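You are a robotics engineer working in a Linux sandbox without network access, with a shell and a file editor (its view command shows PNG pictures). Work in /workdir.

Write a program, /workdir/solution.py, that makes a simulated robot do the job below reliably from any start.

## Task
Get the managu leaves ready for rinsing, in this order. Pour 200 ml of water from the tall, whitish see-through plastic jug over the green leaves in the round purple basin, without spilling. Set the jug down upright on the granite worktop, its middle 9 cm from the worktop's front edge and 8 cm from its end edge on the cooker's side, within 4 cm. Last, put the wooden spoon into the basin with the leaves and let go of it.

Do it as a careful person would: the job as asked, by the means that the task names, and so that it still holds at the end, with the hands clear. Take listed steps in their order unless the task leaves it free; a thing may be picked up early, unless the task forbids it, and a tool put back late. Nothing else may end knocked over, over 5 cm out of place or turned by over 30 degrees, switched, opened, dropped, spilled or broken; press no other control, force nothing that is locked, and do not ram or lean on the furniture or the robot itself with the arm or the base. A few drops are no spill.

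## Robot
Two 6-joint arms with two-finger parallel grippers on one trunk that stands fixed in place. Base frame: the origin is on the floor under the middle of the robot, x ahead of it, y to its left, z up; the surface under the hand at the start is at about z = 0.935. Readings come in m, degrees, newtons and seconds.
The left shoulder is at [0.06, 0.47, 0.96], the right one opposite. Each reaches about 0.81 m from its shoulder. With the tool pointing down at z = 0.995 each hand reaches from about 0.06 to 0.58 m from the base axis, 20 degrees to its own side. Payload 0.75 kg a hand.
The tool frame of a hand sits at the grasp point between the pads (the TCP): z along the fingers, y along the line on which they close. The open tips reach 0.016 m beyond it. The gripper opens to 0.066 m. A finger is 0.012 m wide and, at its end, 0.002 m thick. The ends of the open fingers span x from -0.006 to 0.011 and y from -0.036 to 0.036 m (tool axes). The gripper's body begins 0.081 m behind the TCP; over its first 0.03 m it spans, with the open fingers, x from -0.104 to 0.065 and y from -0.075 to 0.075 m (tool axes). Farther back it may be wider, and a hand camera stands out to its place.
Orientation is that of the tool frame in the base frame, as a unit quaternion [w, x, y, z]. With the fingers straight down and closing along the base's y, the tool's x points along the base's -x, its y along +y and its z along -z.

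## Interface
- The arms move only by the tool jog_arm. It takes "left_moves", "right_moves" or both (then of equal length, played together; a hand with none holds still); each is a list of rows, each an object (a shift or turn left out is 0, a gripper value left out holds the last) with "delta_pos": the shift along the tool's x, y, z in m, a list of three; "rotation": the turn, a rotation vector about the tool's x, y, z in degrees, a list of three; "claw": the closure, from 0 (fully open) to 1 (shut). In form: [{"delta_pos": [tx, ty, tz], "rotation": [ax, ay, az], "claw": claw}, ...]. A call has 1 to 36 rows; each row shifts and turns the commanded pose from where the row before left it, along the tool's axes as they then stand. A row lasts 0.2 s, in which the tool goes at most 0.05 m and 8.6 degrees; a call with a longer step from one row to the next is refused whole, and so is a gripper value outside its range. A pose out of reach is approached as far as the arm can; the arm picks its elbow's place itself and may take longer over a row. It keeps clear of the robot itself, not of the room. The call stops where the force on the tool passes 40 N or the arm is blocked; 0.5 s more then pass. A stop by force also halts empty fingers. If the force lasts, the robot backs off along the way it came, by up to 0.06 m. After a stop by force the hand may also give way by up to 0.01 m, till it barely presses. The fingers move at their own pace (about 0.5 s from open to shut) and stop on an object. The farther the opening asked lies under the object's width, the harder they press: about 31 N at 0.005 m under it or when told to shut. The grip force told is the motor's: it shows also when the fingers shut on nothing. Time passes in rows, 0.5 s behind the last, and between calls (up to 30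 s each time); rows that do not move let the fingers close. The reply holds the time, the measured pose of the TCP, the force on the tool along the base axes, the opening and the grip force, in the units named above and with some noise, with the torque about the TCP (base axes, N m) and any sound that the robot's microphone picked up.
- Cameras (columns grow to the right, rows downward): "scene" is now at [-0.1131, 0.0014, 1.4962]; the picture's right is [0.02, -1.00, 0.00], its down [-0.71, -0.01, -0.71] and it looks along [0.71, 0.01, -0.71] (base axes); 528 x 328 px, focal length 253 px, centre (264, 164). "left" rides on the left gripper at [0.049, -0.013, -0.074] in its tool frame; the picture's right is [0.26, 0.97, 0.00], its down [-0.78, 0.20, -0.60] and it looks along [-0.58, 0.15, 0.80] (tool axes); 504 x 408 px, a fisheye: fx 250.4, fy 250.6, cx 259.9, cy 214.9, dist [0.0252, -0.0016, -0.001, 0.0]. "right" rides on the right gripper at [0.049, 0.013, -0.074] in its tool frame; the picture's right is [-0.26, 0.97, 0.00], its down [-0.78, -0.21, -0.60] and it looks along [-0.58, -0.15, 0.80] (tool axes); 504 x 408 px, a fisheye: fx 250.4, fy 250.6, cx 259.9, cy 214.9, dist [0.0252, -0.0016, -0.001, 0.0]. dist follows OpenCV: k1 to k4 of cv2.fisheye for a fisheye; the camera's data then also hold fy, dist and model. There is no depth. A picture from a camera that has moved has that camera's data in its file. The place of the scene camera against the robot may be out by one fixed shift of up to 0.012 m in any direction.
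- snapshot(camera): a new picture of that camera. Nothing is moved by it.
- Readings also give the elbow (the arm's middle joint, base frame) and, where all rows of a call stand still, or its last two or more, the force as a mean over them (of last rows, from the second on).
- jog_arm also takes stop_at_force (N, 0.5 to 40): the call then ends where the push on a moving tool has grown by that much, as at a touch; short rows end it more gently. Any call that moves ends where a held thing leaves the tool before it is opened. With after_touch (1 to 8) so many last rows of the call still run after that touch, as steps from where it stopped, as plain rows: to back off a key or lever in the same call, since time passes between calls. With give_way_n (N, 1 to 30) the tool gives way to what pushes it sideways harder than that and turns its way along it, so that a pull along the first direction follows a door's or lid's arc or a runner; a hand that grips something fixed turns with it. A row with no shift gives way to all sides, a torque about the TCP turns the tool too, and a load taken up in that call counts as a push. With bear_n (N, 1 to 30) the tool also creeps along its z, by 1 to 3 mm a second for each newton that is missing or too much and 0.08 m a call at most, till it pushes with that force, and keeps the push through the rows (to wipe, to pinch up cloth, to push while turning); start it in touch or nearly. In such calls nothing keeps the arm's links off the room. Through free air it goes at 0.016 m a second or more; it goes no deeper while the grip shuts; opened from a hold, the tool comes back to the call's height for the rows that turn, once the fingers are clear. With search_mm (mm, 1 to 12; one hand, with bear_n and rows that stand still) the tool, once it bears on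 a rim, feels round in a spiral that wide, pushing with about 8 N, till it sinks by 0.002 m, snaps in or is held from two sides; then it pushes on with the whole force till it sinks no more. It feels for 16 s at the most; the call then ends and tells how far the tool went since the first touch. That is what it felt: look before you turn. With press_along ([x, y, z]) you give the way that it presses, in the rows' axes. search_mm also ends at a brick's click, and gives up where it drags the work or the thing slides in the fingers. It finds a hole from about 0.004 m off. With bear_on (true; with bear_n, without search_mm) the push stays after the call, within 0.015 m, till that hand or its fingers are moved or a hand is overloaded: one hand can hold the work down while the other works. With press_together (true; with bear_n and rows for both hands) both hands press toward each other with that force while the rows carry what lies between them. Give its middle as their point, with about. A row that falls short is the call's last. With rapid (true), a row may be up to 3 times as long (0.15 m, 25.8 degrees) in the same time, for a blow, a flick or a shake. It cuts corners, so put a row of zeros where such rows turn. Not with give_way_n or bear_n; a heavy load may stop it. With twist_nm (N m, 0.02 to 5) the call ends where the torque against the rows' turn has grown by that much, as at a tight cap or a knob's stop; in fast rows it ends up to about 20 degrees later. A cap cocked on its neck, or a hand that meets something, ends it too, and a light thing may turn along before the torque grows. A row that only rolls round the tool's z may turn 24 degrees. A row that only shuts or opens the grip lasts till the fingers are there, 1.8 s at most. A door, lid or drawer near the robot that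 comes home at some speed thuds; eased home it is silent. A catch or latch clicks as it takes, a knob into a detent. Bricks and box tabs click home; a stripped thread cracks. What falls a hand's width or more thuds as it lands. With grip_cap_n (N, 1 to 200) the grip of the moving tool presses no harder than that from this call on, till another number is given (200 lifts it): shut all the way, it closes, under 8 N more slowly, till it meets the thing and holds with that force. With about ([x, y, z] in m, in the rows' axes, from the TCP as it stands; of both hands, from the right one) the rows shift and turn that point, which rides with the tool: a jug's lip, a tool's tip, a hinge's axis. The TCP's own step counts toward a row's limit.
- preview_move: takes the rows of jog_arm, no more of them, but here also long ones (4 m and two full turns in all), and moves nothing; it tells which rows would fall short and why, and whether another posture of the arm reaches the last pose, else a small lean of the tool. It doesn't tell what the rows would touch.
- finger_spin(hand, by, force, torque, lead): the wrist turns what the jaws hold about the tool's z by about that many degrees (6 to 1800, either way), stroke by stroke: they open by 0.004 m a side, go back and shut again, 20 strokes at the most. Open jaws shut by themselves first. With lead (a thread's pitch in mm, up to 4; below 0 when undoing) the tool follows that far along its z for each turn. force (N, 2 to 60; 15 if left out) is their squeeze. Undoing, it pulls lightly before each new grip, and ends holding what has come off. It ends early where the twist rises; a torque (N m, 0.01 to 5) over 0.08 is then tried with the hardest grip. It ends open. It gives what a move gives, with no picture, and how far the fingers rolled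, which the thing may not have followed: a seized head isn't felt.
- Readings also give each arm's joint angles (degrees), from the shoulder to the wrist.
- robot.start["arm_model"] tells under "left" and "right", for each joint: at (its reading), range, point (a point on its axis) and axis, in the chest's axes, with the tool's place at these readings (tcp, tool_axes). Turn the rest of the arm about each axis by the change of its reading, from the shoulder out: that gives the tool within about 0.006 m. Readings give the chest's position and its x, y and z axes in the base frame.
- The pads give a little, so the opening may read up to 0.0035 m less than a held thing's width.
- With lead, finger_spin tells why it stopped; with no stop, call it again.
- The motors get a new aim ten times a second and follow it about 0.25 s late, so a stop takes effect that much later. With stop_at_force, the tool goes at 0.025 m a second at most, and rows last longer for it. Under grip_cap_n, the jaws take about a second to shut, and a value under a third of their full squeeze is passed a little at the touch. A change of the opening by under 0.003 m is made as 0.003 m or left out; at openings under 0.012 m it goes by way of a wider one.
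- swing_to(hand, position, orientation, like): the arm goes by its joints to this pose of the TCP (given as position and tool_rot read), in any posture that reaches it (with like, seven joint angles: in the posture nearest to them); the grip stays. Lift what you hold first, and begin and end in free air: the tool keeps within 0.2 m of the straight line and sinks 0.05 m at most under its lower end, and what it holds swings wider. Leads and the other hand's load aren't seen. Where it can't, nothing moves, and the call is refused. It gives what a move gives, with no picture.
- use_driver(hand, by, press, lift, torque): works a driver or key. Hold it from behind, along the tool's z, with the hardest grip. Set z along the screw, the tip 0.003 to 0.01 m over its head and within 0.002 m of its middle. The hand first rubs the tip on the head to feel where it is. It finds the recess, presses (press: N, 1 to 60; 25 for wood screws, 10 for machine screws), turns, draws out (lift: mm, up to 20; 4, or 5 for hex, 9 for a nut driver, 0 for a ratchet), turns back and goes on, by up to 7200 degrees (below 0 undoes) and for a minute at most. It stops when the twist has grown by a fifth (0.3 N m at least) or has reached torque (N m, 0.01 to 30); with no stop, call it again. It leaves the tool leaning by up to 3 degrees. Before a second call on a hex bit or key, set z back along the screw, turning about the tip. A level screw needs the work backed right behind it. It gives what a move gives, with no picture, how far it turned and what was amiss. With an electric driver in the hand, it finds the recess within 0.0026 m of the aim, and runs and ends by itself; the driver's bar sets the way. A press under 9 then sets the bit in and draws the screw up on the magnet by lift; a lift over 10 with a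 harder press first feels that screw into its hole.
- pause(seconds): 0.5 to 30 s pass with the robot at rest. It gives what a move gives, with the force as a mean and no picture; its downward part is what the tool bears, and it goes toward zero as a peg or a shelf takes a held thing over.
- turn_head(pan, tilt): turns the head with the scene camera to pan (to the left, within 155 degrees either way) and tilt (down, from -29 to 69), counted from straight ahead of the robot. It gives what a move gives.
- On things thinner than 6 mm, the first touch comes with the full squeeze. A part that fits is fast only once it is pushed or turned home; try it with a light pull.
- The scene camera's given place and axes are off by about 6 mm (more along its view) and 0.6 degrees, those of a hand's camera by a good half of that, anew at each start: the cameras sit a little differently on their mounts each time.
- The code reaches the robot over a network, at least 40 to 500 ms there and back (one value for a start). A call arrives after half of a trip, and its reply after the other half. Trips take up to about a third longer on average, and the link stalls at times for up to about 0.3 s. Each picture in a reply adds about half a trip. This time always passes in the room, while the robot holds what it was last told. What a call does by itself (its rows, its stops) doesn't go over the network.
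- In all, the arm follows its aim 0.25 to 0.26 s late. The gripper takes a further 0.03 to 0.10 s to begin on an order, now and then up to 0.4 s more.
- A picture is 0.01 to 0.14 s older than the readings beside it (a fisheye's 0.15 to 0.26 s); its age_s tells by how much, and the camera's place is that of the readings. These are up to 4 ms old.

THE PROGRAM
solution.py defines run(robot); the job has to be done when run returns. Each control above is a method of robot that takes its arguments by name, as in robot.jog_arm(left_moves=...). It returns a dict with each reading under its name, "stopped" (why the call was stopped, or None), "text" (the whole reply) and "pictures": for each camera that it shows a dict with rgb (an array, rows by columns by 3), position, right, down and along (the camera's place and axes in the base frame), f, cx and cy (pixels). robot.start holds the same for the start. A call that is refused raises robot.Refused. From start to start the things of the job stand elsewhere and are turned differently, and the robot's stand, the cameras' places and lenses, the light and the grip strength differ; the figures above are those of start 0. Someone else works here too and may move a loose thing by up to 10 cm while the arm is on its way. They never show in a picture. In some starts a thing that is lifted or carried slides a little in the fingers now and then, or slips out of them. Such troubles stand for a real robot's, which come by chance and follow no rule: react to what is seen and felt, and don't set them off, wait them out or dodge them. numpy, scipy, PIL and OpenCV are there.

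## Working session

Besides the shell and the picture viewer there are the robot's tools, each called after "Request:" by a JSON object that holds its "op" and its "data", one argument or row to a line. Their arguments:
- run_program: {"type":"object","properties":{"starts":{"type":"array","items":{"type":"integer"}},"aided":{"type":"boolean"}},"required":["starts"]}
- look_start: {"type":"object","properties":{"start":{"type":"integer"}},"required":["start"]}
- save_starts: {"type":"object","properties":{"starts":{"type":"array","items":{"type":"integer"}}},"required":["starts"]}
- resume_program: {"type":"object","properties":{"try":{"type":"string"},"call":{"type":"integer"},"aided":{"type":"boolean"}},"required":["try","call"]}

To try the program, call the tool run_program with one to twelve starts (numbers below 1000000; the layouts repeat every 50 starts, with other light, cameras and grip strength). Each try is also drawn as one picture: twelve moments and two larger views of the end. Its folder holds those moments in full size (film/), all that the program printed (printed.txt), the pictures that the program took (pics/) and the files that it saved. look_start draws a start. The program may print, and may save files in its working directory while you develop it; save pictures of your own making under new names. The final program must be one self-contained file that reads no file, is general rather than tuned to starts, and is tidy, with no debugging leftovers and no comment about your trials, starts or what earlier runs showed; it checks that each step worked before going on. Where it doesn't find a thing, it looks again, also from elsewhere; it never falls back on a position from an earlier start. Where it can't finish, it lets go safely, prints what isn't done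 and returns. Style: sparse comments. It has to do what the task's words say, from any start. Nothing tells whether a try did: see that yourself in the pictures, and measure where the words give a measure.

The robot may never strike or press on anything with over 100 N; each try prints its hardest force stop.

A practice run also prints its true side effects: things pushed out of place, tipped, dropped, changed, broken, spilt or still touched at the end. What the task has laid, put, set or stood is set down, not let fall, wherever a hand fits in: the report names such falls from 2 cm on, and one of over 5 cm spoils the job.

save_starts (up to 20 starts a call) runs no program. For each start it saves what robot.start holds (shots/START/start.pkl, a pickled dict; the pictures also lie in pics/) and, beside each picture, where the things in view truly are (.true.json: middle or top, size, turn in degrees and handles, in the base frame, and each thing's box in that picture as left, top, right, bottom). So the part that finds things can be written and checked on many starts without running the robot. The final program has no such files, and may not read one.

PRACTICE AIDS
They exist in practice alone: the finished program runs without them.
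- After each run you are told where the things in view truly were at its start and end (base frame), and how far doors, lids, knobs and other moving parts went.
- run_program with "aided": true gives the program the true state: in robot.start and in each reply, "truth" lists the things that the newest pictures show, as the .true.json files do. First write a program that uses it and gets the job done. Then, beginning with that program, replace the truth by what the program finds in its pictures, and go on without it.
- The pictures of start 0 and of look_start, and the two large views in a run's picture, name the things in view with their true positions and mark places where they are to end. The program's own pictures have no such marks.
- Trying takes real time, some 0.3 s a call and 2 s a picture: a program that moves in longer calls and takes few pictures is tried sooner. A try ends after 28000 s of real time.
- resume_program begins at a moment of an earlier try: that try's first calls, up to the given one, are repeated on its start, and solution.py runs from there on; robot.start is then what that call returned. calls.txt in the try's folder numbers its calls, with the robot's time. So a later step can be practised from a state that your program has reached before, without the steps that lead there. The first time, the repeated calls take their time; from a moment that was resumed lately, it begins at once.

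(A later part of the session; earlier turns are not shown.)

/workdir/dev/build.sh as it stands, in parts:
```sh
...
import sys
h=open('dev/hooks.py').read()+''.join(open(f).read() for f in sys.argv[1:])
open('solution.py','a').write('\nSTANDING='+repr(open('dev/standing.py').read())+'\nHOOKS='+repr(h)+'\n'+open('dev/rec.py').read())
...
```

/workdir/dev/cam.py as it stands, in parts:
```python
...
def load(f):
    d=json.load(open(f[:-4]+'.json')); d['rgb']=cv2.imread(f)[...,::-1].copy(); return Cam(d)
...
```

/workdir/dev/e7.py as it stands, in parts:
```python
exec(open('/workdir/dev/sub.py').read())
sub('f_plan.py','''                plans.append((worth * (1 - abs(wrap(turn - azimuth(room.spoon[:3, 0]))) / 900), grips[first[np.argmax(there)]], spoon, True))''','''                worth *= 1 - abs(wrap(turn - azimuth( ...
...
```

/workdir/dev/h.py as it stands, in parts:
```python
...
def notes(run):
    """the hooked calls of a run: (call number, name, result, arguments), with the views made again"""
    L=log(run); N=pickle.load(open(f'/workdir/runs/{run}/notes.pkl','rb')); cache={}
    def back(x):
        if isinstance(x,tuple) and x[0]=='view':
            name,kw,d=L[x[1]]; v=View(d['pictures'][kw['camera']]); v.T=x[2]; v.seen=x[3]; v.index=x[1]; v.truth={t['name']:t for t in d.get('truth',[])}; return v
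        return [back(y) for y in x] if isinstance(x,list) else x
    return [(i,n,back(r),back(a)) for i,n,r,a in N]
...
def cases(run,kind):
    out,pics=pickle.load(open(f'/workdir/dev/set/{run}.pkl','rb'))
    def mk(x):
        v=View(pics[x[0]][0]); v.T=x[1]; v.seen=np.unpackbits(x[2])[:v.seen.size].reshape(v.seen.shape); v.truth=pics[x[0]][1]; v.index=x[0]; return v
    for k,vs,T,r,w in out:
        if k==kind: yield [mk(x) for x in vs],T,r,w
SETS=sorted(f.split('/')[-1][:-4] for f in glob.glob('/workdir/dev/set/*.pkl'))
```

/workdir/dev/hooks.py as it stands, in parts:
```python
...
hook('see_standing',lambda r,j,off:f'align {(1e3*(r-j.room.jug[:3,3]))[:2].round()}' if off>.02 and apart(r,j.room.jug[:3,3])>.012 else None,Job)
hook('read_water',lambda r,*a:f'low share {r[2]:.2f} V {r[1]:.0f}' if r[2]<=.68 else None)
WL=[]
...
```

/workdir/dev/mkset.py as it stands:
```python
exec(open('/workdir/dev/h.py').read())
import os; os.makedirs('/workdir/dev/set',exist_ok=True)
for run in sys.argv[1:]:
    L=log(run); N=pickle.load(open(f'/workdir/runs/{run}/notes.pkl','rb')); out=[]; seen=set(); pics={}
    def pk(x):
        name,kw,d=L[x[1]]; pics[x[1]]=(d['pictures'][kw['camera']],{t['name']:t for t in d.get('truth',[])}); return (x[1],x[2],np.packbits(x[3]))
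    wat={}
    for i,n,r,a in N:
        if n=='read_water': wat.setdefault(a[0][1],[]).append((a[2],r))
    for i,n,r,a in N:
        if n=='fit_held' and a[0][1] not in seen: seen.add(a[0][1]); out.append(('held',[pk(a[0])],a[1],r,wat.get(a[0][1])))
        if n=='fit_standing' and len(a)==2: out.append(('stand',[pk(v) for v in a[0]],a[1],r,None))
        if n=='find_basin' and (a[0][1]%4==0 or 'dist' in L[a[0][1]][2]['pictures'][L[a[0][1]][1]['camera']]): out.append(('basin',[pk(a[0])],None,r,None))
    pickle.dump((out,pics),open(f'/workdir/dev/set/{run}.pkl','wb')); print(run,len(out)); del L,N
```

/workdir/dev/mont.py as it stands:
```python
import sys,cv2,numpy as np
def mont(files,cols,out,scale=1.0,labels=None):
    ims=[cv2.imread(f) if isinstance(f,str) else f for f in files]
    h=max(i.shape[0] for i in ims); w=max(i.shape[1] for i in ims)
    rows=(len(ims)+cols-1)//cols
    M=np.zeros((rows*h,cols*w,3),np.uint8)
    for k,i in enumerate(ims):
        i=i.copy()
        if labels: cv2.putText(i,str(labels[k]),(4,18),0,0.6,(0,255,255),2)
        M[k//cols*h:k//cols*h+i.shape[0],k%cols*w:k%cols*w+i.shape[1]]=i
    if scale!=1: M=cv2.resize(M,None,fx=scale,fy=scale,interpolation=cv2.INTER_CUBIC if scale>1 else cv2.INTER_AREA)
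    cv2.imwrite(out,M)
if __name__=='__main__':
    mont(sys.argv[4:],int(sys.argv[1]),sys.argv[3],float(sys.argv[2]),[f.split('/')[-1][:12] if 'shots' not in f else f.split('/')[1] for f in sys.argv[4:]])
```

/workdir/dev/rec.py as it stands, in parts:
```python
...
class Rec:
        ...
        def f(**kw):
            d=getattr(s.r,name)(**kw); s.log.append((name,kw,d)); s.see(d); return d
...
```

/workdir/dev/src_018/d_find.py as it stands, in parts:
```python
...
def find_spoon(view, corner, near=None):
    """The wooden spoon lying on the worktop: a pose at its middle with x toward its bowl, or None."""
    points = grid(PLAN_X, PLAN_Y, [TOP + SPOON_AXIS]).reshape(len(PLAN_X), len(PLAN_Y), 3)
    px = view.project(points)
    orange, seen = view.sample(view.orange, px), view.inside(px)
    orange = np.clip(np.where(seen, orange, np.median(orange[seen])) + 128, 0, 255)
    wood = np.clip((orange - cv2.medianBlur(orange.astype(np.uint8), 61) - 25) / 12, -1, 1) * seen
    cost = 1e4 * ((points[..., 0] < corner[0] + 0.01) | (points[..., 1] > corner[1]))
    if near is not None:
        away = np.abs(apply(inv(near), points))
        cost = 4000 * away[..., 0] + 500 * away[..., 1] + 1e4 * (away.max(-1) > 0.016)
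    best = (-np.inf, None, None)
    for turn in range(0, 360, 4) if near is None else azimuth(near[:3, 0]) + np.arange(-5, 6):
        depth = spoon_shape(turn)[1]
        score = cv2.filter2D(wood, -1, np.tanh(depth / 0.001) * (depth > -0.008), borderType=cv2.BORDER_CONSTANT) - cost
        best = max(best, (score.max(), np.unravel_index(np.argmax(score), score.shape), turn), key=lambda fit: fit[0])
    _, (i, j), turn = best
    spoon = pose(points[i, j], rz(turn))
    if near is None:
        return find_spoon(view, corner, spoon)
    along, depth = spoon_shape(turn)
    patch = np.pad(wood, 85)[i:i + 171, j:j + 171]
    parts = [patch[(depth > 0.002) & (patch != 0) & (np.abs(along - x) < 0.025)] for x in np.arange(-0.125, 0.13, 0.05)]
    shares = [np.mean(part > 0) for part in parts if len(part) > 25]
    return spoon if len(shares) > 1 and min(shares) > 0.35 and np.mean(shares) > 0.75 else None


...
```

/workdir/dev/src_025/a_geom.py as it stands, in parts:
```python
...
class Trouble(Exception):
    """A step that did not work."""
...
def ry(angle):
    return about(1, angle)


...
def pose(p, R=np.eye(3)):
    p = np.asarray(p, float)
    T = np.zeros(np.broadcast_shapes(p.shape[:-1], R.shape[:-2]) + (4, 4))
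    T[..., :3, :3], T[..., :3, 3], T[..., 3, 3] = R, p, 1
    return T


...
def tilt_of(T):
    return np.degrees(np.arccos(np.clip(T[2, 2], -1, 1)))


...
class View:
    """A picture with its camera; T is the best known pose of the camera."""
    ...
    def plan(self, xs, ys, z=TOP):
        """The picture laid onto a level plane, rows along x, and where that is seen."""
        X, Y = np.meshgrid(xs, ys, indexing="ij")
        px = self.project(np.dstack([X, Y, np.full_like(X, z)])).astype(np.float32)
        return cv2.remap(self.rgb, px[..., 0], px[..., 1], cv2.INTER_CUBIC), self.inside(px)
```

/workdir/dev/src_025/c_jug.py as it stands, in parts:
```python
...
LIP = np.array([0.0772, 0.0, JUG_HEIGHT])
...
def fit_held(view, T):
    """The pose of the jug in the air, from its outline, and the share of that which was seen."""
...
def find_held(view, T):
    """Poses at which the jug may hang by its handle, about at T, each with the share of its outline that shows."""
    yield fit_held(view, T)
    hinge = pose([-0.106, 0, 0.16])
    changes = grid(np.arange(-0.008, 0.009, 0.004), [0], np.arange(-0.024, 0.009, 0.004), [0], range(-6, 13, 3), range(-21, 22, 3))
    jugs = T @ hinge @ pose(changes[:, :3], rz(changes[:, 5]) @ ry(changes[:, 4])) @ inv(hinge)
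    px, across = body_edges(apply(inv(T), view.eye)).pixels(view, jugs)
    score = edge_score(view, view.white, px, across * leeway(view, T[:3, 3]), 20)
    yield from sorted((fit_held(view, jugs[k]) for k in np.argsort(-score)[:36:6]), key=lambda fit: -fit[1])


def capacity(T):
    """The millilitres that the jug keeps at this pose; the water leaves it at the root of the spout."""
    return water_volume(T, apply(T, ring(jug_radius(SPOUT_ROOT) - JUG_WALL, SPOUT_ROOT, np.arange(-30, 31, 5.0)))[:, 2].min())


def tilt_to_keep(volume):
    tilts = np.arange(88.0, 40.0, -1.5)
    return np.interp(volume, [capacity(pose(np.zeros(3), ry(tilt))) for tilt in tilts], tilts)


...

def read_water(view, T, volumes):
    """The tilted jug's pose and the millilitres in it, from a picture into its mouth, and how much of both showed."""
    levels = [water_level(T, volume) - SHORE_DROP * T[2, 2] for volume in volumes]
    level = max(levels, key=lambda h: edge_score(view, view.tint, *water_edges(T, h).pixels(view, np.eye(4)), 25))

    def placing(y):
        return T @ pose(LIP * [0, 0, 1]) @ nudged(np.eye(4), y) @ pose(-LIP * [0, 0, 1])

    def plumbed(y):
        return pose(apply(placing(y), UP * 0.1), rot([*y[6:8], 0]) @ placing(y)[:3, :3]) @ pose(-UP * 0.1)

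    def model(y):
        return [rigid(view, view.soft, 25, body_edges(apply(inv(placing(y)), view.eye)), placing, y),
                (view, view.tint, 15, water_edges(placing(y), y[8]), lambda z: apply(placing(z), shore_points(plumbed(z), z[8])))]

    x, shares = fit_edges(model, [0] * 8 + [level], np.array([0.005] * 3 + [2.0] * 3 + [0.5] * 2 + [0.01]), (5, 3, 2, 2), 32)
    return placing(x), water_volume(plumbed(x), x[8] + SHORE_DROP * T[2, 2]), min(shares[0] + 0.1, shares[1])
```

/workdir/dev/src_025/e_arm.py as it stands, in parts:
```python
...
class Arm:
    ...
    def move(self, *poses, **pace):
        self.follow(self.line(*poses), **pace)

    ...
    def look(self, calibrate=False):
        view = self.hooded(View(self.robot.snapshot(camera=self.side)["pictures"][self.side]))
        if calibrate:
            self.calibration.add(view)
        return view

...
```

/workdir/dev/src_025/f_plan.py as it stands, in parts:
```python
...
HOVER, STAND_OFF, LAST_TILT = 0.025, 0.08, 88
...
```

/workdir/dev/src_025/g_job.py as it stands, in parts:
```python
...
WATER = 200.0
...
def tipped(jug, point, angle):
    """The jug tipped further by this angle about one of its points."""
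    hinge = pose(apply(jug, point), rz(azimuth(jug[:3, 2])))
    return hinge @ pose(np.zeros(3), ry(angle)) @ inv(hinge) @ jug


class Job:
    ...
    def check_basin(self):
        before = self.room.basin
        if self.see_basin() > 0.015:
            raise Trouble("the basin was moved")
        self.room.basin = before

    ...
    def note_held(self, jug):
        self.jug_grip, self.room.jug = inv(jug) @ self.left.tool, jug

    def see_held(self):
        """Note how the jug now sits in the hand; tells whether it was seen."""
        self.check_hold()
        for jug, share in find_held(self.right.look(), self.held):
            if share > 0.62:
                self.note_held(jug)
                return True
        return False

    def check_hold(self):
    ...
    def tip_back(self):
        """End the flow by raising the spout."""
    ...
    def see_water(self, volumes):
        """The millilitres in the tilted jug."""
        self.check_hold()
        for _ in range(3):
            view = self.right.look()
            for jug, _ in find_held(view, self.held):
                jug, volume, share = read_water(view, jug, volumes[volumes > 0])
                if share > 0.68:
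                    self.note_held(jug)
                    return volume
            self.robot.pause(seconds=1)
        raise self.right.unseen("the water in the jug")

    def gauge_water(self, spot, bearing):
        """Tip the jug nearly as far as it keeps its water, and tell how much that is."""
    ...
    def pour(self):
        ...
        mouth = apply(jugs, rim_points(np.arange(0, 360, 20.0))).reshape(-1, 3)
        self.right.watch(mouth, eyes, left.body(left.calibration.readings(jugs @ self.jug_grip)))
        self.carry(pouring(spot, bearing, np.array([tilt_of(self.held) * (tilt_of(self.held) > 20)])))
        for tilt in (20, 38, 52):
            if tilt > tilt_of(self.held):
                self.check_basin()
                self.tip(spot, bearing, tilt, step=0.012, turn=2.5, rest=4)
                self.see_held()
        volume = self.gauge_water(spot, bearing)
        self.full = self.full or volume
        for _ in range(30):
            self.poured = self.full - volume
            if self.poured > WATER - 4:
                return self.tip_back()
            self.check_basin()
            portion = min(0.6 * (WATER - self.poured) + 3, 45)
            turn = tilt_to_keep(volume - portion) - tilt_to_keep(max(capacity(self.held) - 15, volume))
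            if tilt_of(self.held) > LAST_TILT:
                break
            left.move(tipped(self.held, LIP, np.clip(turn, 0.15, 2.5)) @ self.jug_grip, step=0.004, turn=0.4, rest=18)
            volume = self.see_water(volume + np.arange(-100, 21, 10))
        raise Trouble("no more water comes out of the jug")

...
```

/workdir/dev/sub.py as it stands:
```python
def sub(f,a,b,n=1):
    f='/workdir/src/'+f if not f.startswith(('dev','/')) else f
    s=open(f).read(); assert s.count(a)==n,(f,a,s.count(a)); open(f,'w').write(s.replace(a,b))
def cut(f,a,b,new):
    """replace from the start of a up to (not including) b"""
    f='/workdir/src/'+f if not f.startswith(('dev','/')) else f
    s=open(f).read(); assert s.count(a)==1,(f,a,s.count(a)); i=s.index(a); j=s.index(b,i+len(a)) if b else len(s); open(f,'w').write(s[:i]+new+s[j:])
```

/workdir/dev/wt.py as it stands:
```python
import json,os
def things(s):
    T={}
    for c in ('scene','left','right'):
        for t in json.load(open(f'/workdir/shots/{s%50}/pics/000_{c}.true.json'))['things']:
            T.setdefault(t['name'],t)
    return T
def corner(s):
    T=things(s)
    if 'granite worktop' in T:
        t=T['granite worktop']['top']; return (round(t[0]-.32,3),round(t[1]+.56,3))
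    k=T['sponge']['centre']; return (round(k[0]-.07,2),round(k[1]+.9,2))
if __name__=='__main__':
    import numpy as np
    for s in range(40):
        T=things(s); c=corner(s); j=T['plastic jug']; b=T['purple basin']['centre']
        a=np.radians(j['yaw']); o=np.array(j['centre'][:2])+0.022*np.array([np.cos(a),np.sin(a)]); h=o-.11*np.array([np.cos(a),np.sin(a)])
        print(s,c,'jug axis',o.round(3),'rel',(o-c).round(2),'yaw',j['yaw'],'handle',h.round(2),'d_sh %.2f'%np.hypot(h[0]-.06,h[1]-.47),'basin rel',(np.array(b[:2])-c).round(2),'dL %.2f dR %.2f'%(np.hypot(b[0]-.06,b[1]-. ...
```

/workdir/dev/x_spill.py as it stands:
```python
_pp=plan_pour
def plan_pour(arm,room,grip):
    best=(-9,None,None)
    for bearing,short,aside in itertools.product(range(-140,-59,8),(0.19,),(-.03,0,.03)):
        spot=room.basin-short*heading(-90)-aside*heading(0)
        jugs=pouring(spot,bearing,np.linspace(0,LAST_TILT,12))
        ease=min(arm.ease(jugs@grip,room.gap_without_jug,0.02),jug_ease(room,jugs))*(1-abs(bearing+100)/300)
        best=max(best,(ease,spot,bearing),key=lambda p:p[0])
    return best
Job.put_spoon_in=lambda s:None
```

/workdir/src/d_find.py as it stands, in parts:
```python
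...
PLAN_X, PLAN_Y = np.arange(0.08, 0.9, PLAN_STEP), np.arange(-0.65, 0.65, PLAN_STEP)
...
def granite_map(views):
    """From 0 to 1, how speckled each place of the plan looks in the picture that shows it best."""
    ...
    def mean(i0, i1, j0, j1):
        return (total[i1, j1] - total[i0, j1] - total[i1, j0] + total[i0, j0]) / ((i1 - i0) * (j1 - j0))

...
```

```bash
cd /workdir; python3 dev/mkset.py $(ls runs | grep -E '^02[56]') >/dev/null; cat > dev/tv.py <<'P'
exec(open('/workdir/dev/h.py').read())
import os
if not os.path.exists('/tmp/W.pkl') or 'fresh' in sys.argv:
    D={}
    for run in SETS:
        D[run]=[]
        for (v,),T,r,w in cases(run,'held'):
            if w is None: continue
            J=fit_held(v,T)[0]; d=pickle.load(open(f'/workdir/dev/set/{run}.pkl','rb'))[1][v.index][0] if 0 else None
            D[run].append((v.rgb,v.T,v.focal,v.centre,v.dist,np.packbits(v.seen),J,w[0][0],v.truth['plastic jug']['tilt']))
    pickle.dump(D,open('/tmp/W.pkl','wb'))
D=pickle.load(open('/tmp/W.pkl','rb'))
def mkv(c):
    v=View(dict(rgb=c[0],position=c[1][:3,3],along=c[1][:3,2],right=c[1][:3,0],f=c[2][0],fy=c[2][1],cx=c[3][0]+.5,cy=c[3][1]+.5,dist=c[4],model='fisheye')); v.seen=np.unpackbits(c[5])[:v.seen.size].reshape(v.seen.shape); return v
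def test(name,f,verbose=False):
    W=[];R=[];S=[];tot=[]
    for run,cs in D.items():
        g=[]
        for c in cs:
            J,V,s=f(mkv(c),c[6],c[7]); g.append((V,c[8],tilt_of(J),s))
        g=np.array(g)
        if len(g)<8: continue
        ok=g[:,1]>=62; g=g[ok]; n=np.argmax(g[:,0]<np.median(g[:4,0])-35)-1; n=max(n,3)
        W+=list((g[:n,0]-g[:n,0].mean())*np.sqrt(n/(n-1))); S+=list(g[:,3])
        p=g[n+1:]; r=p[:,0]-[capacity(pose(np.zeros(3),ry(t))) for t in p[:,2]]; R+=list(r-r.mean()); tot.append(g[:n,0].mean()-g[-1,0])
        if verbose: print(run,' '.join('%.1f:%d(%d)'%(t,V,100*s) for V,_,t,s in g))
    print(name,'pre rms %.1f max %.0f'%(np.std(W),np.abs(W).max()),'post rms %.1f'%np.std(R),'share',np.percentile(S,[0,5,25,50]).round(2),'tot',np.round(tot).astype(int),flush=True)
if __name__=='__main__' and len(sys.argv)>1 and sys.argv[1]=='base': test('base',read_water,True)
P
time python3 dev/tv.py base fresh
```

```text
016_start1 63.6:387(85) 63.8:390(82) 63.3:376(93) 63.5:381(85) 66.4:388(87) 68.7:379(88) 67.8:384(92) 69.8:386(92) 71.0:395(82) 72.5:344(92) 73.9:293(93) 76.4:241(96) 77.4:194(92) 77.6:183(98)
016_start2 64.6:374(80) 66.8:373(96) 68.7:377(95) 70.7:380(95) 71.4:357(95) 73.1:313(98) 74.9:267(96) 76.6:213(95) 78.2:178(98)
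016_start9 62.3:294(98) 66.7:296(100) 69.0:309(95) 70.6:302(96) 72.6:307(93) 74.2:283(92) 76.1:236(96) 78.0:186(88) 80.0:133(100) 80.8:112(98) 81.1:101(98)
018_start12 66.9:395(96) 67.3:381(100) 67.7:394(98) 68.4:389(98) 70.5:380(100) 71.5:366(96) 73.9:306(88) 74.4:275(80) 77.3:212(91) 77.1:195(92) 76.9:193(96) 77.2:181(92)
018_start16 65.7:333(89) 69.0:329(89) 69.3:323(89) 70.0:324(90) 72.8:315(90) 73.9:307(100) 73.7:297(98) 75.0:263(95) 76.7:216(91) 78.2:172(91) 79.7:139(85) 80.4:123(85)
018_start2 64.8:365(79) 68.1:359(93) 69.3:359(90) 68.9:378(98) 69.4:378(98) 69.1:380(97) 64.2:377(76) 65.4:377(73) 68.5:365(96) 68.2:363(95) 68.7:370(90) 68.3:382(95) 68.6:377(98) 68.9:377(96) 66.0:360(78) 68.4:369(88) 68.7:363(93) 70.4:368(90) 70.7:361(91) 70.8:364(87) 64.1:388(72) 65.5:370(94) 68.5:369(95) 68.0:366(94) 70.9:376(93) 71.8:347(95) 73.1:321(96) 74.7:276(95) 76.6:221(94) 78.3:176(93) 78.3:161(94)
018_start30 65.2:369(79) 67.1:374(96) 68.4:373(92) 70.3:393(96) 71.2:374(96) 72.9:327(98) 74.5:271(100) 76.3:226(96) 77.8:186(96) 78.5:163(98)
018_start35 64.4:314(96) 68.6:317(96) 69.8:318(96) 70.7:313(100) 72.7:309(98) 73.7:296(96) 74.3:272(70) 77.3:212(96) 78.5:170(96) 80.0:125(85) 80.6:105(96)
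018_start8 65.1:307(93) 67.4:313(96) 69.9:314(100) 70.6:306(100) 72.7:314(98) 74.2:279(98) 76.1:245(92) 77.5:198(95) 79.7:134(77) 80.5:114(82) 80.6:101(81)
025_start14 63.9:385(87) 67.4:398(83) 68.1:382(86) 68.3:382(80) 71.4:371(85) 72.2:340(80) 73.4:304(94) 75.6:252(95) 77.5:197(82) 77.3:194(85) 77.6:193(83) 77.8:180(88)
025_start27 63.8:354(85) 67.4:363(87) 68.8:365(91) 69.0:357(85) 70.8:375(98) 72.9:343(97) 73.6:303(95) 76.0:254(96) 78.0:189(96) 78.5:170(95) 79.3:144(100)
025_start3 62.9:364(98) 67.3:381(95) 68.4:377(100) 67.8:393(92) 69.5:384(92) 70.8:369(98) 73.0:314(95) 74.7:262(96) 77.5:199(95) 77.6:175(92)
025_start66 65.3:388(93) 67.8:380(88) 67.3:395(85) 67.5:389(73) 70.8:392(90) 71.8:367(88) 73.3:317(87) 74.8:267(92) 77.1:207(90) 77.2:198(84) 77.6:175(74)
025_start7 64.9:326(94) 67.5:322(92) 69.5:332(68) 70.5:334(96) 72.9:320(95) 73.8:289(95) 75.9:245(95) 78.0:190(100) 79.7:143(74) 80.5:119(100)
026_start11 64.9:358(90) 67.8:344(80) 68.5:351(85) 69.4:353(82) 71.8:360(77) 73.3:309(63) 74.6:287(73) 75.8:243(76) 77.3:200(87) 78.3:165(63) 78.2:163(68) 79.5:143(55) 79.4:134(60) 79.6:131(61)
026_start25 65.5:273(98) 69.7:269(98) 71.8:271(96) 72.1:266(95) 74.3:270(93) 75.2:259(88) 77.6:208(92) 79.5:158(92) 81.0:121(85) 82.5:78(81) 83.3:61(83)
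base pre rms 7.1 max 19 post rms 7.9 share [0.56 0.73 0.87 0.94] tot [201 198 201 207 199 209 214 209 210 207 219 205 214 209 221 209]
real	0m33.857s
user	0m32.228s
sys	0m1.676s
```

```bash
cd /workdir; cat > /tmp/a.py <<'P'
sys_argv_backup=None
exec(open('/workdir/dev/tv.py').read())
import inspect
src=open('/workdir/src/c_jug.py').read(); src=src[src.index('def read_water'):]
def variant(blur,contrast=15,plumb=.5,reaches='(5, 3, 2, 2)'):
    g=dict(globals()); exec(src.replace('view.tint, 15','view.tint, %g'%contrast).replace('[0.5] * 2','[%g] * 2'%plumb).replace('(5, 3, 2, 2)',reaches),g)
    def f(v,T,vol):
        if blur: v.tint=cv2.GaussianBlur(v.tint,(0,0),blur)
        return g['read_water'](v,T,vol)
    return f
for a in eval(sys.argv[1]): test(str(a),variant(*a))
P
(python3 /tmp/a.py "[(1,12),(1.5,10),(1,8),(0,10)]" > /tmp/f1.txt 2>&1 & python3 /tmp/a.py "[(1,12,.25),(1,12,1),(2,8),(1.5,10,.25)]" > /tmp/f2.txt 2>&1; wait); cat /tmp/f1.txt /tmp/f2.txt
```

```text
(1, 12) pre rms 7.0 max 16 post rms 7.6 share [0.54 0.72 0.88 0.94] tot [206 199 201 208 199 208 217 208 211 207 220 205 216 209 222 210]
(1.5, 10) pre rms 7.7 max 29 post rms 7.6 share [0.52 0.73 0.87 0.94] tot [210 199 202 209 200 209 218 209 213 207 222 208 223 213 219 210]
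(1, 8) pre rms 7.0 max 25 post rms 7.7 share [0.7  0.78 0.89 0.95] tot [206 199 202 208 198 209 216 208 210 206 220 205 217 209 221 210]
(0, 10) pre rms 7.0 max 18 post rms 7.9 share [0.63 0.76 0.88 0.94] tot [200 199 203 207 198 209 215 209 209 207 219 204 216 207 222 209]
(1, 12, 0.25) pre rms 8.3 max 30 post rms 7.9 share [0.51 0.73 0.86 0.93] tot [208 200 199 206 200 212 215 207 210 212 222 208 217 214 220 210]
(1, 12, 1) pre rms 7.8 max 34 post rms 8.1 share [0.54 0.73 0.89 0.94] tot [202 198 189 208 198 207 212 209 208 207 215 203 209 209 219 209]
(2, 8) pre rms 9.1 max 33 post rms 8.1 share [0.52 0.76 0.87 0.93] tot [212 201 201 210 203 207 220 211 217 208 224 210 226 214 217 211]
(1.5, 10, 0.25) pre rms 9.0 max 30 post rms 9.0 share [0.54 0.75 0.86 0.92] tot [213 201 193 207 201 210 217 206 212 213 224 209 229 216 216 211]
```

```bash
cd /workdir; cat > /tmp/e.py <<'P'
exec(open('dev/sub.py').read())
sub('c_jug.py','''    """Poses at which the jug may hang by its handle, about at T, each with the share of its outline that shows."""
    yield fit_held(view, T)
''','''    """The pose at which the jug hangs by its handle, and its share of the outline; a pose near T is favoured."""
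    near, share = fit_held(view, T)
    if share > 0.7:
        return near, share
''')
sub('c_jug.py','''    yield from sorted((fit_held(view, jugs[k]) for k in np.argsort(-score)[:36:6]), key=lambda fit: -fit[1])
''','''    return max([(near, share + 0.07)] + [fit_held(view, jugs[k]) for k in np.argsort(-score)[:36:6]], key=lambda fit: fit[1])
''')
sub('c_jug.py','(view, view.tint, 15,','(view, view.tint, 10,')
sub('c_jug.py','min(shares[0] + 0.1, shares[1])','min(shares)')
sub('g_job.py','''        for jug, share in find_held(self.right.look(), self.held):
            if share > 0.62:
                self.note_held(jug)
                return True
        return False
''','''        jug, share = find_held(self.right.look(), self.held)
        if share > 0.62:
            self.note_held(jug)
        return share > 0.62
''')
sub('g_job.py','''            for jug, _ in find_held(view, self.held):
                jug, volume, share = read_water(view, jug, volumes[volumes > 0])
                if share > 0.68:
                    self.note_held(jug)
                    return volume
''','''            jug, volume, share = read_water(view, find_held(view, self.held)[0], volumes[volumes > 0])
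            if share > 0.58:
                self.note_held(jug)
                return volume
''')
cut('g_job.py','''        volume = self.gauge_water(spot, bearing)
''','''        raise Trouble("no more water''','''        volume = gauged = self.gauge_water(spot, bearing)
        self.full = self.full or volume
        for _ in range(30):
            self.poured = self.full - volume
            if self.poured > WATER - 6:
                return self.tip_back()
            if tilt_of(self.held) > LAST_TILT:
                break
            self.check_basin()
            brim = volume if volume < gauged - 25 else max(capacity(self.held) - 15, volume)
            turn = tilt_to_keep(volume - min(0.6 * (WATER - self.poured) + 2, 45)) - tilt_to_keep(brim)
            left.move(tipped(self.held, LIP, np.clip(turn, 0.15, 2.5)) @ self.jug_grip, step=0.004, turn=0.4, rest=18)
            volume = self.see_water(volume + np.arange(-100, 21, 10))
            if self.full - volume > WATER - 30:
                volume = (volume + self.see_water(volume + np.arange(-40, 31, 10))) / 2
''')
sub('dev/hooks.py','r[2]<=.68','r[2]<=.62')
P
python3 /tmp/e.py; dev/build.sh dev/x_spill.py
```

```text
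1909 solution.py
```

Request:
{"op": "run_program", "data": {
  "starts": [11,53,6,17,31,33],
  "aided": true
}}

```text
start 11: the program ran to its end; ended at 218 s after 121 calls; force stops 0; side effects: spilled 195 ml or g; something was spilt; picture: runs/027_start11/film.png
truly, at the start (base frame, m): plastic jug middle [0.476, 0.254, 1.041], turned -72.0 degrees; purple basin middle [0.474, -0.003, 0.993], turned -180.0 degrees; granite worktop top [0.61, -0.23, 0.935], turned -180.0 degrees; wooden spoon middle [0.407, -0.244, 0.943], turned 176.0 degrees; enamel mug middle [0.4, -0.45, 0.975], turned -140.0 degrees; sponge middle [0.36, -0.57, 0.951]; enamel mug middle [0.53, -0.43, 0.975], turned -60.0 degrees; cereal bowl middle [0.41, -0.71, 0.969], turned -180.0 degrees; kettle switch middle [0.583, -0.697, 0.973], turned to 0.0 degrees (shut 0.0, open 14.0); kettle lid middle [0.681, -0.645, 1.15], turned to -0.0 degrees (shut 0.0, open 82.0); small burner cap middle [0.451, 0.738, 0.83], turned 180.0 degrees; kettle middle [0.68, -0.673, 1.049], turned -90.0 degrees; front right ring knob middle [0.317, 0.69, 0.767], turned to 0.0 degrees (shut 0.0, open 160.0)
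truly, at the end (base frame, m): plastic jug middle [0.384, 0.261, 1.041], turned -81.0 degrees; purple basin middle [0.474, -0.003, 0.993], turned -180.0 degrees; granite worktop top [0.61, -0.23, 0.935], turned -180.0 degrees; wooden spoon middle [0.407, -0.244, 0.943], turned 176.0 degrees; small plastic cup middle [0.646, -0.16, 0.986], turned 180.0 degrees; cutlery caddy middle [0.71, -0.168, 1.007], turned -180.0 degrees; oven mitt middle [0.725, 0.007, 0.954]; front right ring knob middle [0.317, 0.69, 0.767], turned to 0.0 degrees (shut 0.0, open 160.0); small burner cap middle [0.451, 0.738, 0.83], turned 180.0 degrees
truly, parts that move: kettle switch turns from 0 (shut) to 14 (open) degrees: 0 at the start, 0 to 0 on the way, 0 at the end; kettle lid turns from 0 (shut) to 82 (open) degrees: -0 at the start, -0 to -0 on the way, -0 at the end; front right ring knob turns from 0 (shut) to 160 (open) degrees: 0 at the start, 0 to 0 on the way, 0 at the end; top counter drawer slides from 0 (shut) to 400 (open) mm: 0 at the start, 0 to 0 on the way, 0 at the end
[24 45] find_jug (0.4901 0.2378 0.9319 y-70.7 t0.3) need0 true(0.481 0.238 0.935 y-72 t0) water None
[28 57] look_round corner [0.302 0.336] L [-4. -1. -1.] R [-0. -2. -1.  5.]
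[65 113] see_held not seen (0.4513 0.4206 1.0674 y-76.0 t51.4)
[100 176] tip_back full 356 poured 195 65.7:358 67.4:355 69.0:355 68.9:356 70.8:371 72.4:307 73.1:329 75.1:277 76.4:209 77.8:190 79.2:158 79.0:165
[120 211] find_jug (0.3942 0.2432 0.9351 y-80.3 t0.1) need0 true(0.387 0.245 0.935 y-81 t0) water None
Done: about 195 ml poured, the jug at its place, the spoon in the basin.
[121 218] end cpu 27.304

start 53: the program ran to its end; ended at 274 s after 137 calls; force stops 0; side effects: spilled 202 ml or g; something was spilt; picture: runs/027_start53/film.png
truly, at the start (base frame, m): plastic jug middle [0.448, 0.217, 1.041], turned 157.0 degrees; purple basin middle [0.394, -0.076, 0.993], turned 4.0 degrees; granite worktop top [0.61, -0.28, 0.935], turned -180.0 degrees; wooden spoon middle [0.428, -0.28, 0.943], turned -11.0 degrees; enamel mug middle [0.4, -0.5, 0.975], turned -140.0 degrees; sponge middle [0.36, -0.62, 0.951]; enamel mug middle [0.53, -0.48, 0.975], turned -60.0 degrees; cereal bowl middle [0.41, -0.76, 0.969], turned -180.0 degrees; small burner cap middle [0.451, 0.688, 0.83], turned 180.0 degrees; front right ring knob middle [0.317, 0.64, 0.767], turned to 0.0 degrees (shut 0.0, open 160.0); kettle switch middle [0.583, -0.747, 0.973], turned to 0.0 degrees (shut 0.0, open 14.0); kettle lid middle [0.681, -0.695, 1.15], turned to -0.0 degrees (shut 0.0, open 82.0)
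truly, at the end (base frame, m): plastic jug middle [0.387, 0.2, 1.041], turned -107.0 degrees; purple basin middle [0.394, -0.076, 0.993], turned 4.0 degrees; granite worktop top [0.61, -0.28, 0.935], turned -180.0 degrees; wooden spoon middle [0.428, -0.28, 0.943], turned -11.0 degrees; small plastic cup middle [0.646, -0.21, 0.986], turned 180.0 degrees; small burner cap middle [0.451, 0.688, 0.83], turned 180.0 degrees; front right ring knob middle [0.317, 0.64, 0.767], turned to 0.0 degrees (shut 0.0, open 160.0); cutlery caddy middle [0.71, -0.218, 1.007], turned -180.0 degrees
truly, parts that move: front right ring knob turns from 0 (shut) to 160 (open) degrees: 0 at the start, 0 to 0 on the way, 0 at the end; kettle switch turns from 0 (shut) to 14 (open) degrees: 0 at the start, 0 to 0 on the way, 0 at the end; kettle lid turns from 0 (shut) to 82 (open) degrees: -0 at the start, -0 to -0 on the way, -0 at the end; top counter drawer slides from 0 (shut) to 400 (open) mm: 0 at the start, 0 to 0 on the way, 0 at the end
[34 79] find_jug (0.4282 0.2254 0.9408 y157.2 t0.6) need0 true(0.433 0.223 0.935 y157 t0) water 389
[39 90] look_round corner [0.29 0.29] L [1. 4. 1.] R [ 0. -1.  1.  1.]
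[72 139] plan_carry 1.00 top 0.13 roll 6
[116 228] tip_back full 379 poured 200 64.6:369 66.6:390 67.6:379 69.5:380 70.9:377 72.3:349 73.8:306 75.1:257 77.0:192 77.6:184 77.3:175 77.2:183
[136 266] find_jug (0.3795 0.1844 0.9378 y-107.1 t0.4) need0 true(0.382 0.184 0.935 y-107 t0) water 199
Done: about 200 ml poured, the jug at its place, the spoon in the basin.
[137 274] end cpu 44.064

start 6: the program ran to its end; ended at 143 s after 87 calls; force stops 0; side effects: none; picture: runs/027_start6/film.png
truly, at the start (base frame, m): plastic jug middle [0.55, 0.307, 1.041], turned -89.0 degrees; purple basin middle [0.474, 0.047, 0.993], turned -180.0 degrees; granite worktop top [0.61, -0.18, 0.935], turned -180.0 degrees; wooden spoon middle [0.571, -0.22, 0.943], turned -5.0 degrees; sponge middle [0.36, -0.52, 0.951]; enamel mug middle [0.4, -0.4, 0.975], turned -140.0 degrees; cereal bowl middle [0.41, -0.66, 0.969], turned -180.0 degrees; enamel mug middle [0.53, -0.38, 0.975], turned -60.0 degrees; kettle switch middle [0.583, -0.647, 0.973], turned to 0.0 degrees (shut 0.0, open 14.0); kettle lid middle [0.681, -0.595, 1.15], turned to -0.0 degrees (shut 0.0, open 82.0); kettle middle [0.68, -0.623, 1.049], turned -90.0 degrees
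truly, at the end (base frame, m): plastic jug middle [0.38, 0.316, 1.041], turned -69.0 degrees; purple basin middle [0.474, 0.047, 0.993], turned -180.0 degrees; granite worktop top [0.61, -0.18, 0.935], turned -180.0 degrees; wooden spoon middle [0.571, -0.22, 0.943], turned -5.0 degrees
truly, parts that move: kettle switch turns from 0 (shut) to 14 (open) degrees: 0 at the start, 0 to 0 on the way, 0 at the end; kettle lid turns from 0 (shut) to 82 (open) degrees: -0 at the start, -0 to -0 on the way, -0 at the end; top counter drawer slides from 0 (shut) to 400 (open) mm: 0 at the start, 0 to 0 on the way, 0 at the end
[24 51] find_jug (0.5467 0.2879 0.9368 y-89.8 t0.1) need0 true(0.550 0.290 0.935 y-89 t0) water 320
[27 58] look_round corner [0.288 0.392] L [ 4. -1. -1.] R [-0.  0. -1.  1.]
Setback: the right hand finds no place to look from.
[52 92] tip_back full None poured 0 
Setback: the right hand finds no place to look from.
[55 95] tip_back full None poured 0 
Setback: the right hand finds no place to look from.
[58 99] tip_back full None poured 0 
Setback: the right hand finds no place to look from.
[61 103] tip_back full None poured 0 
Setback: the right hand finds no place to look from.
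[64 107] tip_back full None poured 0 
Setback: the right hand finds no place to look from.
[67 111] tip_back full None poured 0 
Setback: the right hand finds no place to look from.
[70 115] tip_back full None poured 0 
Setback: the right hand finds no place to look from.
[73 119] tip_back full None poured 0 
Not done: pour 200 ml of water over the leaves; set the jug down at its place; put the spoon into the basin. About 0 ml were poured.
[87 142] end cpu 17.164

start 17: the program ran to its end; ended at 246 s after 119 calls; force stops 0; side effects: spilled 196 ml or g; something was spilt; picture: runs/027_start17/film.png
truly, at the start (base frame, m): plastic jug middle [0.356, 0.21, 1.041], turned -83.0 degrees; purple basin middle [0.431, -0.098, 0.993], turned 166.0 degrees; wooden spoon middle [0.459, -0.336, 0.943], turned -3.0 degrees; enamel mug middle [0.4, -0.5, 0.975], turned -140.0 degrees; sponge middle [0.36, -0.62, 0.951]; enamel mug middle [0.53, -0.48, 0.975], turned -60.0 degrees; cereal bowl middle [0.41, -0.76, 0.969], turned -180.0 degrees; small burner cap middle [0.451, 0.688, 0.83], turned 180.0 degrees; front right ring knob middle [0.317, 0.64, 0.767], turned to 0.0 degrees (shut 0.0, open 160.0); kettle lid middle [0.681, -0.695, 1.15], turned to -0.0 degrees (shut 0.0, open 82.0)
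truly, at the end (base frame, m): plastic jug middle [0.379, 0.215, 1.041], turned -78.0 degrees; purple basin middle [0.431, -0.098, 0.993], turned 166.0 degrees; granite worktop top [0.61, -0.28, 0.935], turned -180.0 degrees; wooden spoon middle [0.459, -0.336, 0.943], turned -3.0 degrees; small plastic cup middle [0.646, -0.21, 0.986], turned 180.0 degrees; cutlery caddy middle [0.71, -0.218, 1.007], turned -180.0 degrees; small burner cap middle [0.451, 0.688, 0.83], turned 180.0 degrees; front right ring knob middle [0.317, 0.64, 0.767], turned to 0.0 degrees (shut 0.0, open 160.0); oven mitt middle [0.725, -0.043, 0.954]
truly, parts that move: front right ring knob turns from 0 (shut) to 160 (open) degrees: 0 at the start, 0 to 0 on the way, 0 at the end; kettle lid turns from 0 (shut) to 82 (open) degrees: -0 at the start, -0 to -0 on the way, -0 at the end; top counter drawer slides from 0 (shut) to 400 (open) mm: 0 at the start, 0 to 0 on the way, 0 at the end; kettle switch turns from 0 (shut) to 14 (open) degrees: 0 at the start, 0 to 0 on the way, 0 at the end
[24 54] find_jug (0.3602 0.1918 0.9375 y-82.4 t0.1) need0 true(0.358 0.194 0.935 y-83 t0) water 333
[25 54] see_standing align [-13.  -4.]
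[27 60] look_round corner [0.294 0.29 ] L [-1.  1. -1.] R [-1.  2.  2.  3.]
[98 199] tip_back full 332 poured 205 66.5:324 69.5:332 69.9:331 69.9:342 70.5:328 73.8:299 74.5:270 77.3:213 78.2:175 79.3:143 79.3:139 79.3:129 79.8:126
[118 239] find_jug (0.3837 0.1976 0.9380 y-78.3 t0.1) need0 true(0.382 0.199 0.935 y-78 t0) water 141
Done: about 205 ml poured, the jug at its place, the spoon in the basin.
[119 245] end cpu 23.203

start 31: the program ran to its end; ended at 879 s after 254 calls; force stops 0; side effects: none; picture: runs/027_start31/film.png
truly, at the start (base frame, m): plastic jug middle [0.397, 0.253, 1.041], turned -93.0 degrees; purple basin middle [0.462, -0.058, 0.993], turned 163.0 degrees; wooden spoon middle [0.5, -0.3, 0.943], turned 180.0 degrees; enamel mug middle [0.45, -0.45, 0.975], turned -140.0 degrees; sponge middle [0.41, -0.57, 0.951]; enamel mug middle [0.58, -0.43, 0.975], turned -60.0 degrees; cereal bowl middle [0.46, -0.71, 0.969], turned -180.0 degrees; kettle switch middle [0.633, -0.697, 0.973], turned to 0.0 degrees (shut 0.0, open 14.0)
truly, at the end (base frame, m): plastic jug middle [0.397, 0.253, 1.041], turned -93.0 degrees; purple basin middle [0.462, -0.058, 0.993], turned 163.0 degrees; wooden spoon middle [0.5, -0.3, 0.943], turned 180.0 degrees
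truly, parts that move: kettle switch turns from 0 (shut) to 14 (open) degrees: 0 at the start, 0 to 0 on the way, 0 at the end; top counter drawer slides from 0 (shut) to 400 (open) mm: 0 at the start, 0 to 0 on the way, 0 at the end; kettle lid turns from 0 (shut) to 82 (open) degrees: -0 at the start, -0 to -0 on the way, -0 at the end
[24 50] find_jug (0.3937 0.2358 0.9384 y-93.8 t0.4) need0 true(0.396 0.236 0.935 y-93 t0) water 327
Setback: the worktop's corner is not in sight.
[56 126] find_jug (0.3948 0.2352 0.9379 y-93.6 t0.1) need0 true(0.396 0.236 0.935 y-93 t0) water 329
Setback: the worktop's corner is not in sight.
[64 142] find_basin None
[90 217] find_jug (0.3951 0.2349 0.9377 y-93.6 t0.2) need0 true(0.396 0.236 0.935 y-93 t0) water 333
Setback: the worktop's corner is not in sight.
[122 313] find_jug (0.3952 0.2346 0.9380 y-93.5 t0.1) need0 true(0.396 0.236 0.935 y-93 t0) water 329
Setback: the worktop's corner is not in sight.
[153 422] find_jug (0.3951 0.2348 0.9382 y-93.7 t0.2) need0 true(0.396 0.236 0.935 y-93 t0) water 329
Setback: the worktop's corner is not in sight.
[184 537] find_jug (0.3951 0.2347 0.9381 y-93.6 t0.2) need0 true(0.396 0.236 0.935 y-93 t0) water 320
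Setback: the worktop's corner is not in sight.
[215 667] find_jug (0.3950 0.2351 0.9383 y-93.7 t0.2) need0 true(0.396 0.236 0.935 y-93 t0) water 328
Setback: the worktop's corner is not in sight.
[246 828] find_jug (0.3952 0.2346 0.9378 y-93.5 t0.2) need0 true(0.396 0.236 0.935 y-93 t0) water 329
Setback: the worktop's corner is not in sight.
Not done: find the things; pour 200 ml of water over the leaves; set the jug down at its place; put the spoon into the basin. About 0 ml were poured.
[254 878] end cpu 478.137

start 33: the program ran to its end; ended at 203 s after 117 calls; force stops 0; side effects: spilled 191 ml or g; something was spilt; picture: runs/027_start33/film.png
truly, at the start (base frame, m): plastic jug middle [0.417, 0.201, 1.041], turned -100.0 degrees; purple basin middle [0.455, -0.086, 0.993], turned -3.0 degrees; wooden spoon middle [0.447, -0.306, 0.943], turned 173.0 degrees; enamel mug middle [0.4, -0.5, 0.975], turned -140.0 degrees; sponge middle [0.36, -0.62, 0.951]; enamel mug middle [0.53, -0.48, 0.975], turned -60.0 degrees; cereal bowl middle [0.41, -0.76, 0.969], turned -180.0 degrees; small burner cap middle [0.451, 0.688, 0.83], turned 180.0 degrees; front right ring knob middle [0.317, 0.64, 0.767], turned to 0.0 degrees (shut 0.0, open 160.0); kettle switch middle [0.583, -0.747, 0.973], turned to 0.0 degrees (shut 0.0, open 14.0); kettle lid middle [0.681, -0.695, 1.15], turned to -0.0 degrees (shut 0.0, open 82.0)
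truly, at the end (base frame, m): plastic jug middle [0.382, 0.214, 1.041], turned -89.0 degrees; purple basin middle [0.455, -0.086, 0.993], turned -3.0 degrees; wooden spoon middle [0.447, -0.306, 0.943], turned 173.0 degrees; small plastic cup middle [0.646, -0.21, 0.986], turned 180.0 degrees; small burner cap middle [0.451, 0.688, 0.83], turned 180.0 degrees; front right ring knob middle [0.317, 0.64, 0.767], turned to 0.0 degrees (shut 0.0, open 160.0); cutlery caddy middle [0.71, -0.218, 1.007], turned -180.0 degrees; oven mitt middle [0.725, -0.043, 0.954]
truly, parts that move: front right ring knob turns from 0 (shut) to 160 (open) degrees: 0 at the start, 0 to 0 on the way, 0 at the end; kettle switch turns from 0 (shut) to 14 (open) degrees: 0 at the start, 0 to 0 on the way, 0 at the end; kettle lid turns from 0 (shut) to 82 (open) degrees: -0 at the start, -0 to -0 on the way, -0 at the end; top counter drawer slides from 0 (shut) to 400 (open) mm: 0 at the start, 0 to 0 on the way, 0 at the end
[24 45] find_jug (0.4127 0.1848 0.9355 y-100.2 t0.2) need0 true(0.414 0.185 0.935 y-100 t0) water 394
[25 45] see_standing align [15.  2.]
[27 51] look_round corner [0.29 0.29] L [ 2. -2.  2.] R [ 1. -4. -0.  2.]
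[96 162] tip_back full 393 poured 198 63.2:377 67.5:404 67.5:396 67.3:396 69.1:386 71.2:379 72.5:361 73.5:320 75.4:261 76.8:218 76.9:216 77.7:196 77.3:195
[116 197] find_jug (0.3793 0.1985 0.9360 y-90.0 t0.2) need0 true(0.382 0.197 0.935 y-89 t0) water 207
Done: about 198 ml poured, the jug at its place, the spoon in the basin.
[117 203] end cpu 24.204
```

```bash
cd /workdir; cat > /tmp/a.py <<'P'
exec(open('/workdir/dev/h.py').read())
N=notes('027_start31'); ims=[]; print(corner(31))
k=0
for i,n,r,a in N:
    if n=='find_corner' and k<6:
        k+=1
        vs=a[0]; print(i,len(vs),r,vs[-1].eye)
        g=granite_map(vs); 
        flat=vs[-1].plan(PLAN_X,PLAN_Y)[0][...,::-1]
        im=np.hstack([flat[:300,250:],cv2.cvtColor((g*255).astype(np.uint8),cv2.COLOR_GRAY2BGR)[:300,250:]]).copy()
        if r is not None: cv2.circle(im,(int((r[1]-PLAN_Y[0])/.002)-250+400,int((r[0]-PLAN_X[0])/.002)),4,(0,0,255),-1)
        ims.append(im[::-1,::-1])
cv2.imwrite('/tmp/m.png',np.vstack([np.hstack(ims[k:k+2]) for k in range(0,6,2)]))
P
python3 /tmp/a.py
```

```text
bash:  7522 Killed                     python3 /tmp/a.py
```

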